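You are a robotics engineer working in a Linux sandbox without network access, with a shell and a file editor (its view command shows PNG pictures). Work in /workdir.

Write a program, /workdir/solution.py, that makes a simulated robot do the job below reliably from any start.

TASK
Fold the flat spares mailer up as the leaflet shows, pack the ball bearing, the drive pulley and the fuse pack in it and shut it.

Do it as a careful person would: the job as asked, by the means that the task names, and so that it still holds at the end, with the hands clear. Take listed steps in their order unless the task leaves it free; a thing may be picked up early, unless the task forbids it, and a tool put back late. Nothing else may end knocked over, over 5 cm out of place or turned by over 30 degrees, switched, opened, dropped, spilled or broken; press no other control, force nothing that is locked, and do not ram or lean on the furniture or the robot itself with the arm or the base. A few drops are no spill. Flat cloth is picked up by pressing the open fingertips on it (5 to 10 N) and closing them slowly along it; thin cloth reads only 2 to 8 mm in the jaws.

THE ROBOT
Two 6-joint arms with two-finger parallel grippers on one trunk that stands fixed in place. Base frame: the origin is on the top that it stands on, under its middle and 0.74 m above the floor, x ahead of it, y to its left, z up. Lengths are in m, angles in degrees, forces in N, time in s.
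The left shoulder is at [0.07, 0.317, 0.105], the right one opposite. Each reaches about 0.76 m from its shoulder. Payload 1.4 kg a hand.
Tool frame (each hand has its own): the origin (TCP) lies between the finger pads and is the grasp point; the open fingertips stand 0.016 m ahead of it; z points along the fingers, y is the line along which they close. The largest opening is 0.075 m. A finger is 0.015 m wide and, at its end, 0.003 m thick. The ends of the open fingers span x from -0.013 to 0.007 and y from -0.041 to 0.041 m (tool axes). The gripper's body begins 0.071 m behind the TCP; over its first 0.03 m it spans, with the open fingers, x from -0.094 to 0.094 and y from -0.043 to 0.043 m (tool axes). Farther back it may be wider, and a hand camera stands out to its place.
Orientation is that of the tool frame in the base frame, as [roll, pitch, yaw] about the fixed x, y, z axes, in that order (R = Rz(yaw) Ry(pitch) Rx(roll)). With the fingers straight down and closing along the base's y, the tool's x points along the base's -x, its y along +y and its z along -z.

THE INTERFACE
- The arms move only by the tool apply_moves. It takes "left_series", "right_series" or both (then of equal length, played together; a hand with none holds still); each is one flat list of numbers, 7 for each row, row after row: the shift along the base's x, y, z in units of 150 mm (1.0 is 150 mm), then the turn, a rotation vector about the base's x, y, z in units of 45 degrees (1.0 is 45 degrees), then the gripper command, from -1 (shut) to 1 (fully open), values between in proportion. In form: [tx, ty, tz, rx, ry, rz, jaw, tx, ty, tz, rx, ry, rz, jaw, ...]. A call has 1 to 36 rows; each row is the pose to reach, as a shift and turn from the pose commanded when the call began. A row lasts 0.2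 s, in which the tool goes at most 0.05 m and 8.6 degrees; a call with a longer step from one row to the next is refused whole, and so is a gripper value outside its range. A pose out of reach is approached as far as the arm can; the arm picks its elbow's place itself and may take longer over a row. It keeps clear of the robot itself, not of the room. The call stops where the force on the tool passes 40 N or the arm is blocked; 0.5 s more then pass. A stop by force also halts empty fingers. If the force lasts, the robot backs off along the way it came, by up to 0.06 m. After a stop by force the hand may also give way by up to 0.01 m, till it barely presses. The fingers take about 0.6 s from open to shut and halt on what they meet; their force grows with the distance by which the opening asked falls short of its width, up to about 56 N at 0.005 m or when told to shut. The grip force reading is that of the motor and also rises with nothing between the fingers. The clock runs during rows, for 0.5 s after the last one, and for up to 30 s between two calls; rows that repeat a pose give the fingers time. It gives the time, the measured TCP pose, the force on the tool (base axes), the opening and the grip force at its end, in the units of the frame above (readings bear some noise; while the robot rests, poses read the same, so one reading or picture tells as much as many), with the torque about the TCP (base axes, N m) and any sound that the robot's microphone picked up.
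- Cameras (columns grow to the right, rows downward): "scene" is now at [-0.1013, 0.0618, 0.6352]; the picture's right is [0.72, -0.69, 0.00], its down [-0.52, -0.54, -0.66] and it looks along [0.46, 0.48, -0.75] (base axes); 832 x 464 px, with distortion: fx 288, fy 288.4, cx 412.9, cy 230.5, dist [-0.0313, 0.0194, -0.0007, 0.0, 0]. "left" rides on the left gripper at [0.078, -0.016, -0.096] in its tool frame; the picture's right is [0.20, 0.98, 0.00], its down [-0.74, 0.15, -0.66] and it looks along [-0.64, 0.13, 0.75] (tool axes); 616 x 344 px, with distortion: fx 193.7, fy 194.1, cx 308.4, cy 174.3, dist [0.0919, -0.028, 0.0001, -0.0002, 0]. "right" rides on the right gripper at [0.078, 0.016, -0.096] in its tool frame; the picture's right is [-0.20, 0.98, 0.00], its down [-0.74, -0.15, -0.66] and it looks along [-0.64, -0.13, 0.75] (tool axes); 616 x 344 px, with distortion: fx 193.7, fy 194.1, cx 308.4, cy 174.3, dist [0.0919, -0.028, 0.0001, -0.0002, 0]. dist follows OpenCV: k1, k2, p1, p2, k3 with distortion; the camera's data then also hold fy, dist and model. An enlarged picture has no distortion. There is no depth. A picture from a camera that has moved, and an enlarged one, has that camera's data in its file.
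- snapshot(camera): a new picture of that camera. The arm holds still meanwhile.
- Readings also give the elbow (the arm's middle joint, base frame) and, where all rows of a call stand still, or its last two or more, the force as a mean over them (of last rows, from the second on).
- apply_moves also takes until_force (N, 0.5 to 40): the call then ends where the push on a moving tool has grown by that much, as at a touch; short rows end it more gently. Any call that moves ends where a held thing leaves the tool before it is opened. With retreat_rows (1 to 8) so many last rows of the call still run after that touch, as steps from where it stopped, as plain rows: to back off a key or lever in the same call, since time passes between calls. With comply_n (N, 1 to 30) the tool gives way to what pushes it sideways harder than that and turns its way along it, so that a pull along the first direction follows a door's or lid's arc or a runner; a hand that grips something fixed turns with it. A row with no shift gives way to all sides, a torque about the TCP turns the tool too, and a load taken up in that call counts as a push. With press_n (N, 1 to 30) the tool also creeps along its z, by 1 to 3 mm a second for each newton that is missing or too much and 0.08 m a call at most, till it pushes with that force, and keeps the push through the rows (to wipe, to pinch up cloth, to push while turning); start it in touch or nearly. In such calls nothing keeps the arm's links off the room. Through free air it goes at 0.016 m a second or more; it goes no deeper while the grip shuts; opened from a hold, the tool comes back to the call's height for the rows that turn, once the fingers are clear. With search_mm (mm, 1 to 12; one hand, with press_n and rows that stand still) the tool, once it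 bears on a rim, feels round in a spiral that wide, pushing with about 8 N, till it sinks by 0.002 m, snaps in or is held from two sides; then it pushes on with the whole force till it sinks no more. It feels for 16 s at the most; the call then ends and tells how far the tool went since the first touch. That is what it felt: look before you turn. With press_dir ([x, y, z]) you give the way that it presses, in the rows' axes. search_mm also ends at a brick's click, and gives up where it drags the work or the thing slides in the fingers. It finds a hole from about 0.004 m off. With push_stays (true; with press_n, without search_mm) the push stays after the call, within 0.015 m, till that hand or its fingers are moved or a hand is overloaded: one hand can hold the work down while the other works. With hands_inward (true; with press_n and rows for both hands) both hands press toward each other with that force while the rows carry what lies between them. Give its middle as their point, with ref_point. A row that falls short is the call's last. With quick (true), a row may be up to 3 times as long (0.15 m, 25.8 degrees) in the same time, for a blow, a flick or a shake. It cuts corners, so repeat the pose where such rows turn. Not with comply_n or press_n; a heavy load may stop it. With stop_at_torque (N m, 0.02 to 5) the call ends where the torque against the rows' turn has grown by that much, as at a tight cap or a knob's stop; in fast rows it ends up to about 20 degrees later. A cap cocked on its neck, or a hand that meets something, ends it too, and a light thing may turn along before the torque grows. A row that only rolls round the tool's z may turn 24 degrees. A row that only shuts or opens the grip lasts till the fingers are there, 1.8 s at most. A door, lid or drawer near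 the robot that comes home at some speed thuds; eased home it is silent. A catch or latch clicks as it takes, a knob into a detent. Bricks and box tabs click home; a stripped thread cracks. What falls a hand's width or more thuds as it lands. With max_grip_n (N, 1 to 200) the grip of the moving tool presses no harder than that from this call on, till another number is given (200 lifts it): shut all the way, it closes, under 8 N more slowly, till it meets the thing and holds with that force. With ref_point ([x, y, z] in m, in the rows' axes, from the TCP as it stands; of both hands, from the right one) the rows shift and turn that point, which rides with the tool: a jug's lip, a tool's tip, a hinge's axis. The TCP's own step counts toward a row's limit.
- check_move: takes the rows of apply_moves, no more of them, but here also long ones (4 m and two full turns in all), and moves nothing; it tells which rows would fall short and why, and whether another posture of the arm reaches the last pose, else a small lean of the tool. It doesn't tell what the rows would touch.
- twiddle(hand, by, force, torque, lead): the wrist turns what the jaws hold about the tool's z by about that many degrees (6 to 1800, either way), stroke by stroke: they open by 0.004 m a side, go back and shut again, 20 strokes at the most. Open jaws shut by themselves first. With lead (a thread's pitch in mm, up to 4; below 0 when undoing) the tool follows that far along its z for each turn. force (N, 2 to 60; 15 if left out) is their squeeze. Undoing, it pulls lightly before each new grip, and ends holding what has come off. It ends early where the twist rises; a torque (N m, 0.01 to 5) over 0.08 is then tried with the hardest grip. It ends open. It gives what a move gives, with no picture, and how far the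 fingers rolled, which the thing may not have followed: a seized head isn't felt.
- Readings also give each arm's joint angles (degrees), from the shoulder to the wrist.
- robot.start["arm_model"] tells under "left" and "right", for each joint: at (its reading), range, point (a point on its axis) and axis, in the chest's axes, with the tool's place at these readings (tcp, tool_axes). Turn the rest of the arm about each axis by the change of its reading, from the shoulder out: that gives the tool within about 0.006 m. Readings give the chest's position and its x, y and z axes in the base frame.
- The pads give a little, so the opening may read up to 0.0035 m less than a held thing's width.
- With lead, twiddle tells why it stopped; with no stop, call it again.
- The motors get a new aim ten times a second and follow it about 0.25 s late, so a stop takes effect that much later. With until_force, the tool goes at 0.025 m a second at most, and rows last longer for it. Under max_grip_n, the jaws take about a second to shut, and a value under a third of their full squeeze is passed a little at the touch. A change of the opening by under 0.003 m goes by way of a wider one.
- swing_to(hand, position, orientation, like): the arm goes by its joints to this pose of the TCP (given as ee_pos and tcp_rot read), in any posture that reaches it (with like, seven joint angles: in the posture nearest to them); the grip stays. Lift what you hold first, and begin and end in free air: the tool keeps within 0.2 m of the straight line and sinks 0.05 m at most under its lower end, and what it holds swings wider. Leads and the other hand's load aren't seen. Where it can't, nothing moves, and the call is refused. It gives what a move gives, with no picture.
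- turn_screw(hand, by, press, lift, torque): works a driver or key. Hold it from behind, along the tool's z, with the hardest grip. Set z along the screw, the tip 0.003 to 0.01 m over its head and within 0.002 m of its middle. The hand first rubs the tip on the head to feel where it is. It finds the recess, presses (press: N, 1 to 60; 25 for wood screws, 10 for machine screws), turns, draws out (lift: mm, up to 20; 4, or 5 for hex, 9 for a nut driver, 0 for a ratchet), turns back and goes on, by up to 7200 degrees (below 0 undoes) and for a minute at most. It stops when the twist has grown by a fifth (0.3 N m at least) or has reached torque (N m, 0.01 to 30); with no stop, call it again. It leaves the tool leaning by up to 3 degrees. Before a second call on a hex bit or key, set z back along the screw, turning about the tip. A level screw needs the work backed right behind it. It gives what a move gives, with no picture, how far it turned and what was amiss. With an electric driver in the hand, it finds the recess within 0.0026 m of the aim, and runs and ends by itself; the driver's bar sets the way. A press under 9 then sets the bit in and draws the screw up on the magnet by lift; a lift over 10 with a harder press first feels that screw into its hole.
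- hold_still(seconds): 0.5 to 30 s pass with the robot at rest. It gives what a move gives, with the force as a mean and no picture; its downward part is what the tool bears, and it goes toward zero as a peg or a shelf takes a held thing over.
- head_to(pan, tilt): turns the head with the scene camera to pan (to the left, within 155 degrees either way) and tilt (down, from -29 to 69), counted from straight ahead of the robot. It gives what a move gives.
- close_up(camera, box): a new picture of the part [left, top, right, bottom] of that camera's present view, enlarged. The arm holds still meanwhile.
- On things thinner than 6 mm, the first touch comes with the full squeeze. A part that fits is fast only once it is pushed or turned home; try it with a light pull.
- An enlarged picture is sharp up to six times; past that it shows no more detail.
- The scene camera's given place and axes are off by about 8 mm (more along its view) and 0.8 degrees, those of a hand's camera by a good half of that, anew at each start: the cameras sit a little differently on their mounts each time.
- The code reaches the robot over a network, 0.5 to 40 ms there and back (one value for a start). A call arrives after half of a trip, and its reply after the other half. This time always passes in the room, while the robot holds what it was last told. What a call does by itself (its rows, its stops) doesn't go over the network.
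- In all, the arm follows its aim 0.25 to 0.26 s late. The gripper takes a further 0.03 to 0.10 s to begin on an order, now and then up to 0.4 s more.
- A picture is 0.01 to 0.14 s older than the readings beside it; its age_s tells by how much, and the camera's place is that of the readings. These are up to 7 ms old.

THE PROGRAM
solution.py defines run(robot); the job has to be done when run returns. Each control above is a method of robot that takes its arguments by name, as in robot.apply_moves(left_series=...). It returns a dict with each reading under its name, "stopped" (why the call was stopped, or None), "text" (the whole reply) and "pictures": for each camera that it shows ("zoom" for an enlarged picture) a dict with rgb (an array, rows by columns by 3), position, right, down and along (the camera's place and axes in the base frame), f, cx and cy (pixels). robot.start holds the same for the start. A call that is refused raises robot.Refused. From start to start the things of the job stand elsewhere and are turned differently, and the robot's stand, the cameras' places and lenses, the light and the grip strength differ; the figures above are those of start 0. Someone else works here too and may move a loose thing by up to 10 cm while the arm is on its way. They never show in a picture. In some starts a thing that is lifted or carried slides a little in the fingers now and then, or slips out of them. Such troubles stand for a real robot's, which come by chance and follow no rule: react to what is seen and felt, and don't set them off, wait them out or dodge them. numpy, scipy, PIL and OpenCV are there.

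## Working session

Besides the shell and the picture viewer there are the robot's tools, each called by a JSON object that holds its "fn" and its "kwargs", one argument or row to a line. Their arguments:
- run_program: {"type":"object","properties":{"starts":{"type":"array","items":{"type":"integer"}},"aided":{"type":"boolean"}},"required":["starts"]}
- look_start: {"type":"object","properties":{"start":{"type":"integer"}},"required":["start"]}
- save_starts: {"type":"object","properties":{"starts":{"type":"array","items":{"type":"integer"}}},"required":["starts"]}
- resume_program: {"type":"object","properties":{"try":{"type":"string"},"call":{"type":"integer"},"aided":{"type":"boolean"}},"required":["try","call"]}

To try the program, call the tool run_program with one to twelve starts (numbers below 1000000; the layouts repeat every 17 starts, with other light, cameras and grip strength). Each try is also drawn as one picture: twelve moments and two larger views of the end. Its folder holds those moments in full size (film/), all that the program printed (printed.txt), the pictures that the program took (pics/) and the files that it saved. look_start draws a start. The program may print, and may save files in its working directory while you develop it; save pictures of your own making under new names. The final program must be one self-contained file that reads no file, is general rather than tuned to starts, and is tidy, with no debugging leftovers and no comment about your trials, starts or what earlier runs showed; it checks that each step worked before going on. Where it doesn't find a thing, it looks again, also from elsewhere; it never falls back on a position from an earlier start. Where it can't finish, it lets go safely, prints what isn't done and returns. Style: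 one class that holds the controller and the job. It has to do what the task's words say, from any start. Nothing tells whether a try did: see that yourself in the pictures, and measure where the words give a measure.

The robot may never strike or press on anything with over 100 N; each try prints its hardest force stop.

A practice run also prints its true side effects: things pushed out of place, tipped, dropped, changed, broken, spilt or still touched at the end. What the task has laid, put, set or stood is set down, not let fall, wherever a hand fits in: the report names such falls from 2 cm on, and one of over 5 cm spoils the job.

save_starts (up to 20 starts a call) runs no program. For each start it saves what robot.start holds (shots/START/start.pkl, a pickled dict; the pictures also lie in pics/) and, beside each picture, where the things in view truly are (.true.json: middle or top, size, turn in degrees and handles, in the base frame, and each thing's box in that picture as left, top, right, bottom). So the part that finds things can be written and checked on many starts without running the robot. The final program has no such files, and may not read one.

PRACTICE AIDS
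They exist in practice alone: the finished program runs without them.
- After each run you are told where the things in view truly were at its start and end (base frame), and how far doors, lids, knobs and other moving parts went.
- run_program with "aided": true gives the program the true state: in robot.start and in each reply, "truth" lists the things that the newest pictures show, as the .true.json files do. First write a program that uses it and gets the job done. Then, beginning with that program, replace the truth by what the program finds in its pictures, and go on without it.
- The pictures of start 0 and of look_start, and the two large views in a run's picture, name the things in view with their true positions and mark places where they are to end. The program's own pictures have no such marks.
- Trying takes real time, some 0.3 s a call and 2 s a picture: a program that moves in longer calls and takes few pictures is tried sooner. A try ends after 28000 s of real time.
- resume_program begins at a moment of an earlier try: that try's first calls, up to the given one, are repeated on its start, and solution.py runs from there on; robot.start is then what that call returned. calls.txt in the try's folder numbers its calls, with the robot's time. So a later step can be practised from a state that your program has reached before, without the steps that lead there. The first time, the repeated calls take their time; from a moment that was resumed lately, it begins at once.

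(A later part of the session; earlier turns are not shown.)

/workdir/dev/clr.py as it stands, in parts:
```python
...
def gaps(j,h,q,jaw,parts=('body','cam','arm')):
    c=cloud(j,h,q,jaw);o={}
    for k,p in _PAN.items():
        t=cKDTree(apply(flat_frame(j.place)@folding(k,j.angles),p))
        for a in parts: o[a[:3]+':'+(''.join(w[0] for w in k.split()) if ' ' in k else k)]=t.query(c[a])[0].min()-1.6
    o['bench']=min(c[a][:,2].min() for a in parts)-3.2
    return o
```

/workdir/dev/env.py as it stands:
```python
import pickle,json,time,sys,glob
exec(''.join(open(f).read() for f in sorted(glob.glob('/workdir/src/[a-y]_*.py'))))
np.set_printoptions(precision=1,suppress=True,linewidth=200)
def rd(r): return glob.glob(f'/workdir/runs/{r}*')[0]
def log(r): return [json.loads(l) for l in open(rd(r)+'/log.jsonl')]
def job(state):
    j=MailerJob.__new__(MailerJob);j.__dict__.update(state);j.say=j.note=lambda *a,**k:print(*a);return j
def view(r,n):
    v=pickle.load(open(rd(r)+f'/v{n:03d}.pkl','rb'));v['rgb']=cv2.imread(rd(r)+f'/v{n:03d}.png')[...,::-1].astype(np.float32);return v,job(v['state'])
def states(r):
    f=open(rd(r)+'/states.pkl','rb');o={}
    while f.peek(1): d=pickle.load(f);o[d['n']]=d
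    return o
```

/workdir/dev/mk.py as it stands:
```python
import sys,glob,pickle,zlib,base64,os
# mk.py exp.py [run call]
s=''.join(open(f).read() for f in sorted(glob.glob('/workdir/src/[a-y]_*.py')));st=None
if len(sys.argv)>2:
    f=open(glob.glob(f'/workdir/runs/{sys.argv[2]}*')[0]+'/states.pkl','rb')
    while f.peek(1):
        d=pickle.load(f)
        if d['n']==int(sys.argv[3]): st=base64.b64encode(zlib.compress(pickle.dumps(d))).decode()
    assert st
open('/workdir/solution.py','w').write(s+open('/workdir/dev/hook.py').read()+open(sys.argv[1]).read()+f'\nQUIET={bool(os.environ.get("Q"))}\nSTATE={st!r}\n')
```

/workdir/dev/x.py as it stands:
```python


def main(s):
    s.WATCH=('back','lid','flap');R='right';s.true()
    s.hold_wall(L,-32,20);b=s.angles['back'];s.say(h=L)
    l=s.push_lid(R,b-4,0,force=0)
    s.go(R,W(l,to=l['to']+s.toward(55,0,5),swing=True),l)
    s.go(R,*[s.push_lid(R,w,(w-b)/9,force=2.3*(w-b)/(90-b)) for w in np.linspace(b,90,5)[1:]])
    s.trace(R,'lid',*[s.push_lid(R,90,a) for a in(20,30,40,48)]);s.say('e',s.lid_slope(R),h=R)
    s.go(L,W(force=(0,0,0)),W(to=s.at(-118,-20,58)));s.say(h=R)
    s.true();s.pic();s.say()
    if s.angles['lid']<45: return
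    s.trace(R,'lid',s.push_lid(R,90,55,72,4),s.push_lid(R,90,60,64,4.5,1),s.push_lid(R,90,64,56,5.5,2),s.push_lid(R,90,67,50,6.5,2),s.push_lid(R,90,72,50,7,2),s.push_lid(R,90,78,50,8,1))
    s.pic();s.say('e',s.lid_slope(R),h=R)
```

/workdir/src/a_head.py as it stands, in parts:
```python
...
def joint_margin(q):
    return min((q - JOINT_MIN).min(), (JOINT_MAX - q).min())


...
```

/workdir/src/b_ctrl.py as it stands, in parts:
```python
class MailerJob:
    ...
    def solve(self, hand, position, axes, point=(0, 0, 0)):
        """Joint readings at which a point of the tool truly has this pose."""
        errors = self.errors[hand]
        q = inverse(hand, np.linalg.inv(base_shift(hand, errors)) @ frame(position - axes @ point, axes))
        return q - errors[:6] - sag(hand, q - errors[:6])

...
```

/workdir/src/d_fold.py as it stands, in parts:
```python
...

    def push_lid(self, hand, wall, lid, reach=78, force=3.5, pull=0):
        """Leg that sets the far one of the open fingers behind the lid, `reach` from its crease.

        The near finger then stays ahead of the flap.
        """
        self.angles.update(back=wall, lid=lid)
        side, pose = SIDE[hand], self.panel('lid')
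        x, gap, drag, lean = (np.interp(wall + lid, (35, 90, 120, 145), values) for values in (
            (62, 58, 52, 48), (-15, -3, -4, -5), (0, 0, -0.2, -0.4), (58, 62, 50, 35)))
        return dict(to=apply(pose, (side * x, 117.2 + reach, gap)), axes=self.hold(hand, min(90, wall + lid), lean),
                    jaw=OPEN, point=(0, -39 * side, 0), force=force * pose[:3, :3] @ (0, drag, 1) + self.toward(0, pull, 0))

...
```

```bash
cd /workdir && cat > dev/t1.py <<'E'
exec(open('/workdir/dev/env.py').read());exec(open('/workdir/dev/clr.py').read())
j=job(states('056')[318]);h='right'
for w,a,r in((29,0,78),(45,0,78),(60,3,78),(90,6,78),(90,20,78),(90,30,78),(90,40,78),(90,50,78),(90,60,70),(90,68,60),(90,68,50)):
    l=j.push_lid(h,w,a,r);q=j.solve(h,l['to'],l['axes'],l['point']);g=gaps(j,h,q,75,('f+','f-','body','cam'))
    print(w,a,r,round(joint_margin(q)),{k:round(v) for k,v in g.items() if v<12})
E
python3 dev/t1.py
```

```text
29 0 78 33 {'f-:lid': -1, 'f-:flap': 0, 'f-:rw': -1}
45 0 78 33 {'f-:lid': -1, 'f-:flap': -1, 'f-:rw': -1}
60 3 78 32 {'f-:lid': -1, 'f-:flap': 0, 'f-:rw': -1}
90 6 78 35 {'f-:lid': 3, 'f-:flap': 8, 'f-:rw': 5}
90 20 78 42 {'f-:lid': 3, 'f-:rw': 11}
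90 30 78 46 {'f-:lid': 3, 'f+:flap': 7}
90 40 78 46 {'f-:lid': 4, 'f+:flap': 3}
90 50 78 43 {'f-:lid': 4, 'f+:flap': 1}
90 60 70 43 {'f-:lid': 5, 'f+:flap': 1}
90 68 60 46 {'f+:lid': 8, 'f-:lid': 4, 'f+:flap': 0}
90 68 50 46 {'f+:lid': -1, 'f-:lid': 5, 'f+:flap': -1}
```

```bash
cd /workdir && sed -i 's/reach=78/reach=83/; s/(-15, -3, -4, -5)/(-15, -1, -2, -3)/' src/d_fold.py && sed -i 's/for a in(20,30,40,48)/for a in(20,30,40,46)/' dev/x.py && python3 dev/mk.py dev/x.py 056 318
```

```text
(no output)
```

{"fn": "resume_program", "kwargs": {
  "try": "056_start4",
  "call": 318,
  "aided": true
}}

```text
start 4: the program ran to its end; ended at 909 s after 16 calls; force stops 0; side effects: kit box lid is still touched; kit box flap is still touched; picture: runs/060_start4/film.png
truly, at the start (base frame, m): flat spares mailer middle [0.258, 0.089, 0.002], turned -12.0 degrees; ball bearing middle [0.223, 0.487, 0.009], turned 112.0 degrees; flat spares mailer inside top [0.258, 0.09, 0.003], turned -12.0 degrees; drive pulley middle [0.384, -0.153, 0.009], turned -179.0 degrees; fuse pack middle [0.193, 0.609, 0.009], turned 1.0 degrees; flat spares mailer right lid wing middle [0.398, 0.248, 0.002], turned to 0.0 degrees (shut 90.0, open 0.0); flat spares mailer lid flap middle [0.312, 0.348, 0.002], turned to 0.0 degrees (shut 90.0, open 0.0); flat spares mailer lid middle [0.295, 0.266, 0.002], turned to -0.0 degrees (shut 90.0, open 0.0); flat spares mailer right back ear middle [0.39, 0.156, 0.002], turned to 0.0 degrees (shut 90.0, open 0.0); flat spares mailer back wall middle [0.277, 0.18, 0.002], turned to -0.0 degrees (shut 90.0, open 0.0); flat spares mailer left lid wing middle [0.193, 0.29, 0.002], turned to 0.0 degrees (shut 90.0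, open 0.0); flat spares mailer right side middle [0.371, 0.065, 0.002], turned to 0.0 degrees (shut 90.0, open 0.0); flat spares mailer left back ear middle [0.164, 0.203, 0.002], turned to 0.0 degrees (shut 90.0, open 0.0); flat spares mailer right front ear middle [0.352, -0.028, 0.002], turned to -0.0 degrees (shut 90.0, open 0.0); flat spares mailer inner wall middle [0.228, -0.056, 0.002], turned to 0.0 degrees (shut 90.0, open 0.0); flat spares mailer left side middle [0.145, 0.112, 0.002], turned to 0.0 degrees (shut 90.0, open 0.0)
truly, at the end (base frame, m): flat spares mailer middle [0.277, 0.034, 0.002], turned -89.0 degrees; ball bearing middle [0.223, 0.487, 0.009], turned 112.0 degrees; flat spares mailer inside top [0.279, 0.034, 0.003], turned -89.0 degrees; drive pulley middle [0.39, -0.168, 0.009], turned -171.0 degrees; fuse pack middle [0.193, 0.609, 0.009], turned 1.0 degrees; flat spares mailer left lid wing middle [0.278, 0.122, 0.05], turned to 87.2 degrees (shut 90.0, open 0.0); flat spares mailer right lid wing middle [0.282, -0.053, 0.05], turned to 87.2 degrees (shut 90.0, open 0.0); flat spares mailer left side middle [0.275, 0.126, 0.026], turned to 88.8 degrees (shut 90.0, open 0.0); flat spares mailer right side middle [0.279, -0.058, 0.026], turned to 88.9 degrees (shut 90.0, open 0.0); flat spares mailer lid middle [0.288, 0.035, 0.067], turned to 78.4 degrees (shut 90.0, open 0.0); flat spares mailer lid flap middle [0.216, 0.033, 0.067], turned to 74.4 degrees (shut 90.0, open 0.0); flat spares mailer left front ear middle [0.21, 0.096, 0.026], turned to 89.6 degrees (shut 90.0, open 0.0); flat spares mailer wall top middle [0.211, 0.033, 0.05], turned to 84.2 degrees (shut 90.0, open 0.0); flat spares mailer inner wall middle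 [0.215, 0.033, 0.027], turned to 94.9 degrees (shut 90.0, open 0.0); flat spares mailer front wall middle [0.208, 0.033, 0.026], turned to 89.4 degrees (shut 90.0, open 0.0); flat spares mailer right back ear middle [0.345, -0.029, 0.026], turned to 89.2 degrees (shut 90.0, open 0.0)
truly, parts that move: flat spares mailer right lid wing turns from 90 (shut) to 0 (open) degrees: 0 at the start, 0 to 87.2 on the way, 87.2 at the end; flat spares mailer lid flap turns from 90 (shut) to 0 (open) degrees: 0 at the start, 0 to 81.2 on the way, 74.4 at the end; flat spares mailer lid turns from 90 (shut) to 0 (open) degrees: -0 at the start, -1.2 to 78.4 on the way, 78.4 at the end; flat spares mailer right back ear turns from 90 (shut) to 0 (open) degrees: 0 at the start, 0 to 93.5 on the way, 89.2 at the end; flat spares mailer back wall turns from 90 (shut) to 0 (open) degrees: -0 at the start, -0 to 33.1 on the way, 33.1 at the end; flat spares mailer left lid wing turns from 90 (shut) to 0 (open) degrees: 0 at the start, 0 to 87.2 on the way, 87.2 at the end; flat spares mailer right side turns from 90 (shut) to 0 (open) degrees: 0 at the start, 0 to 88.9 on the way, 88.9 at the end; flat spares mailer left back ear turns from 90 (shut) to 0 (open) degrees: 0 at the start, 0 to 93.8 on the way, 93.8 at the end
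[319] l:[-92.5 -33.8 47.8] F[1 -2 21] o0 | 284,37,2,-85,0
[325] 57,193.6,-5.2 F0,5,-1 91/26/80 ;322 56,192.8,-5.7 F-1,8,2 91/38/80 ;323 52,197.5,-6.0 F4,-4,-1 91/48/80 ;324 51,197.5,-5.5 F4,-3,-3 91/54/80 ;325 | 283,36,2,-86,0 bw=91 llw=86 l=54
[325] e 35.8 r:[52. 4.3 101.8] F[4 -3 -3] o75 | 283,36,2,-86,0
[326] r:[54.9 2.9 100.1] F[3 -3 -1] o75 | 278,34,2,-88,0 bw=90 l=52
[327] | 278,34,2,-88,0
[333] 51,187.9,-5.5 F1,1,4 91/64/81 ;328 53,182.2,-4.7 F-2,-1,3 91/72/81 ;329 54,178.8,-3.0 F0,-3,7 86/77/76 ;330 54,178.1,-2.9 F0,-5,12 85/78/74 ;331 55,177.5,-3.3 F2,1,15 85/78/74 ;332 55,178.2,-3.6 F3,1,16 85/78/74 ;333 | 277,34,2,-89,0 bw=85 llw=87 l=78 lf=74
[334] e 16.8 r:[55. 14.4 71.5] F[3 1 16] o75 | 277,34,2,-89,0
[334] end t= 908.9 | 277,34,2,-89,0
```

```bash
cd /workdir && ls && wc src/*.py dev/*.py
```

```text
dev
pics
runs
shots
solution.py
src
start0
view
  334  2028 15037 src/a_head.py
  296  1720 15541 src/b_ctrl.py
   82   503  4223 src/c_blank.py
  206  1369 11608 src/d_fold.py
   35    94  2057 dev/cal1.py
   16    39   955 dev/cal2.py
   42   139  2707 dev/cal3.py
   13    62  1026 dev/cal4.py
   18    49   915 dev/cam.py
   45   180  3006 dev/clr.py
   29   132  1731 dev/dry.py
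   14    27   651 dev/e1.py
   14    25   702 dev/e2.py
   22    45  1063 dev/e3.py
   16    30   900 dev/e4.py
   10    18   660 dev/e5.py
   14    26   856 dev/e6.py
   13    37   709 dev/env.py
   27    66  1966 dev/fit.py
   14    53   835 dev/fr.py
   75   356  5079 dev/hook.py
  165   569  9456 dev/lib.py
   10    24   565 dev/mk.py
   11    25   555 dev/o.py
   13    28   545 dev/sheet.py
   14    20   699 dev/t.py
    5    13   442 dev/t1.py
   10    50   759 dev/tr.py
   14    22   762 dev/x.py
    8    24   260 dev/y.py
 1585  7773 86270 total
```

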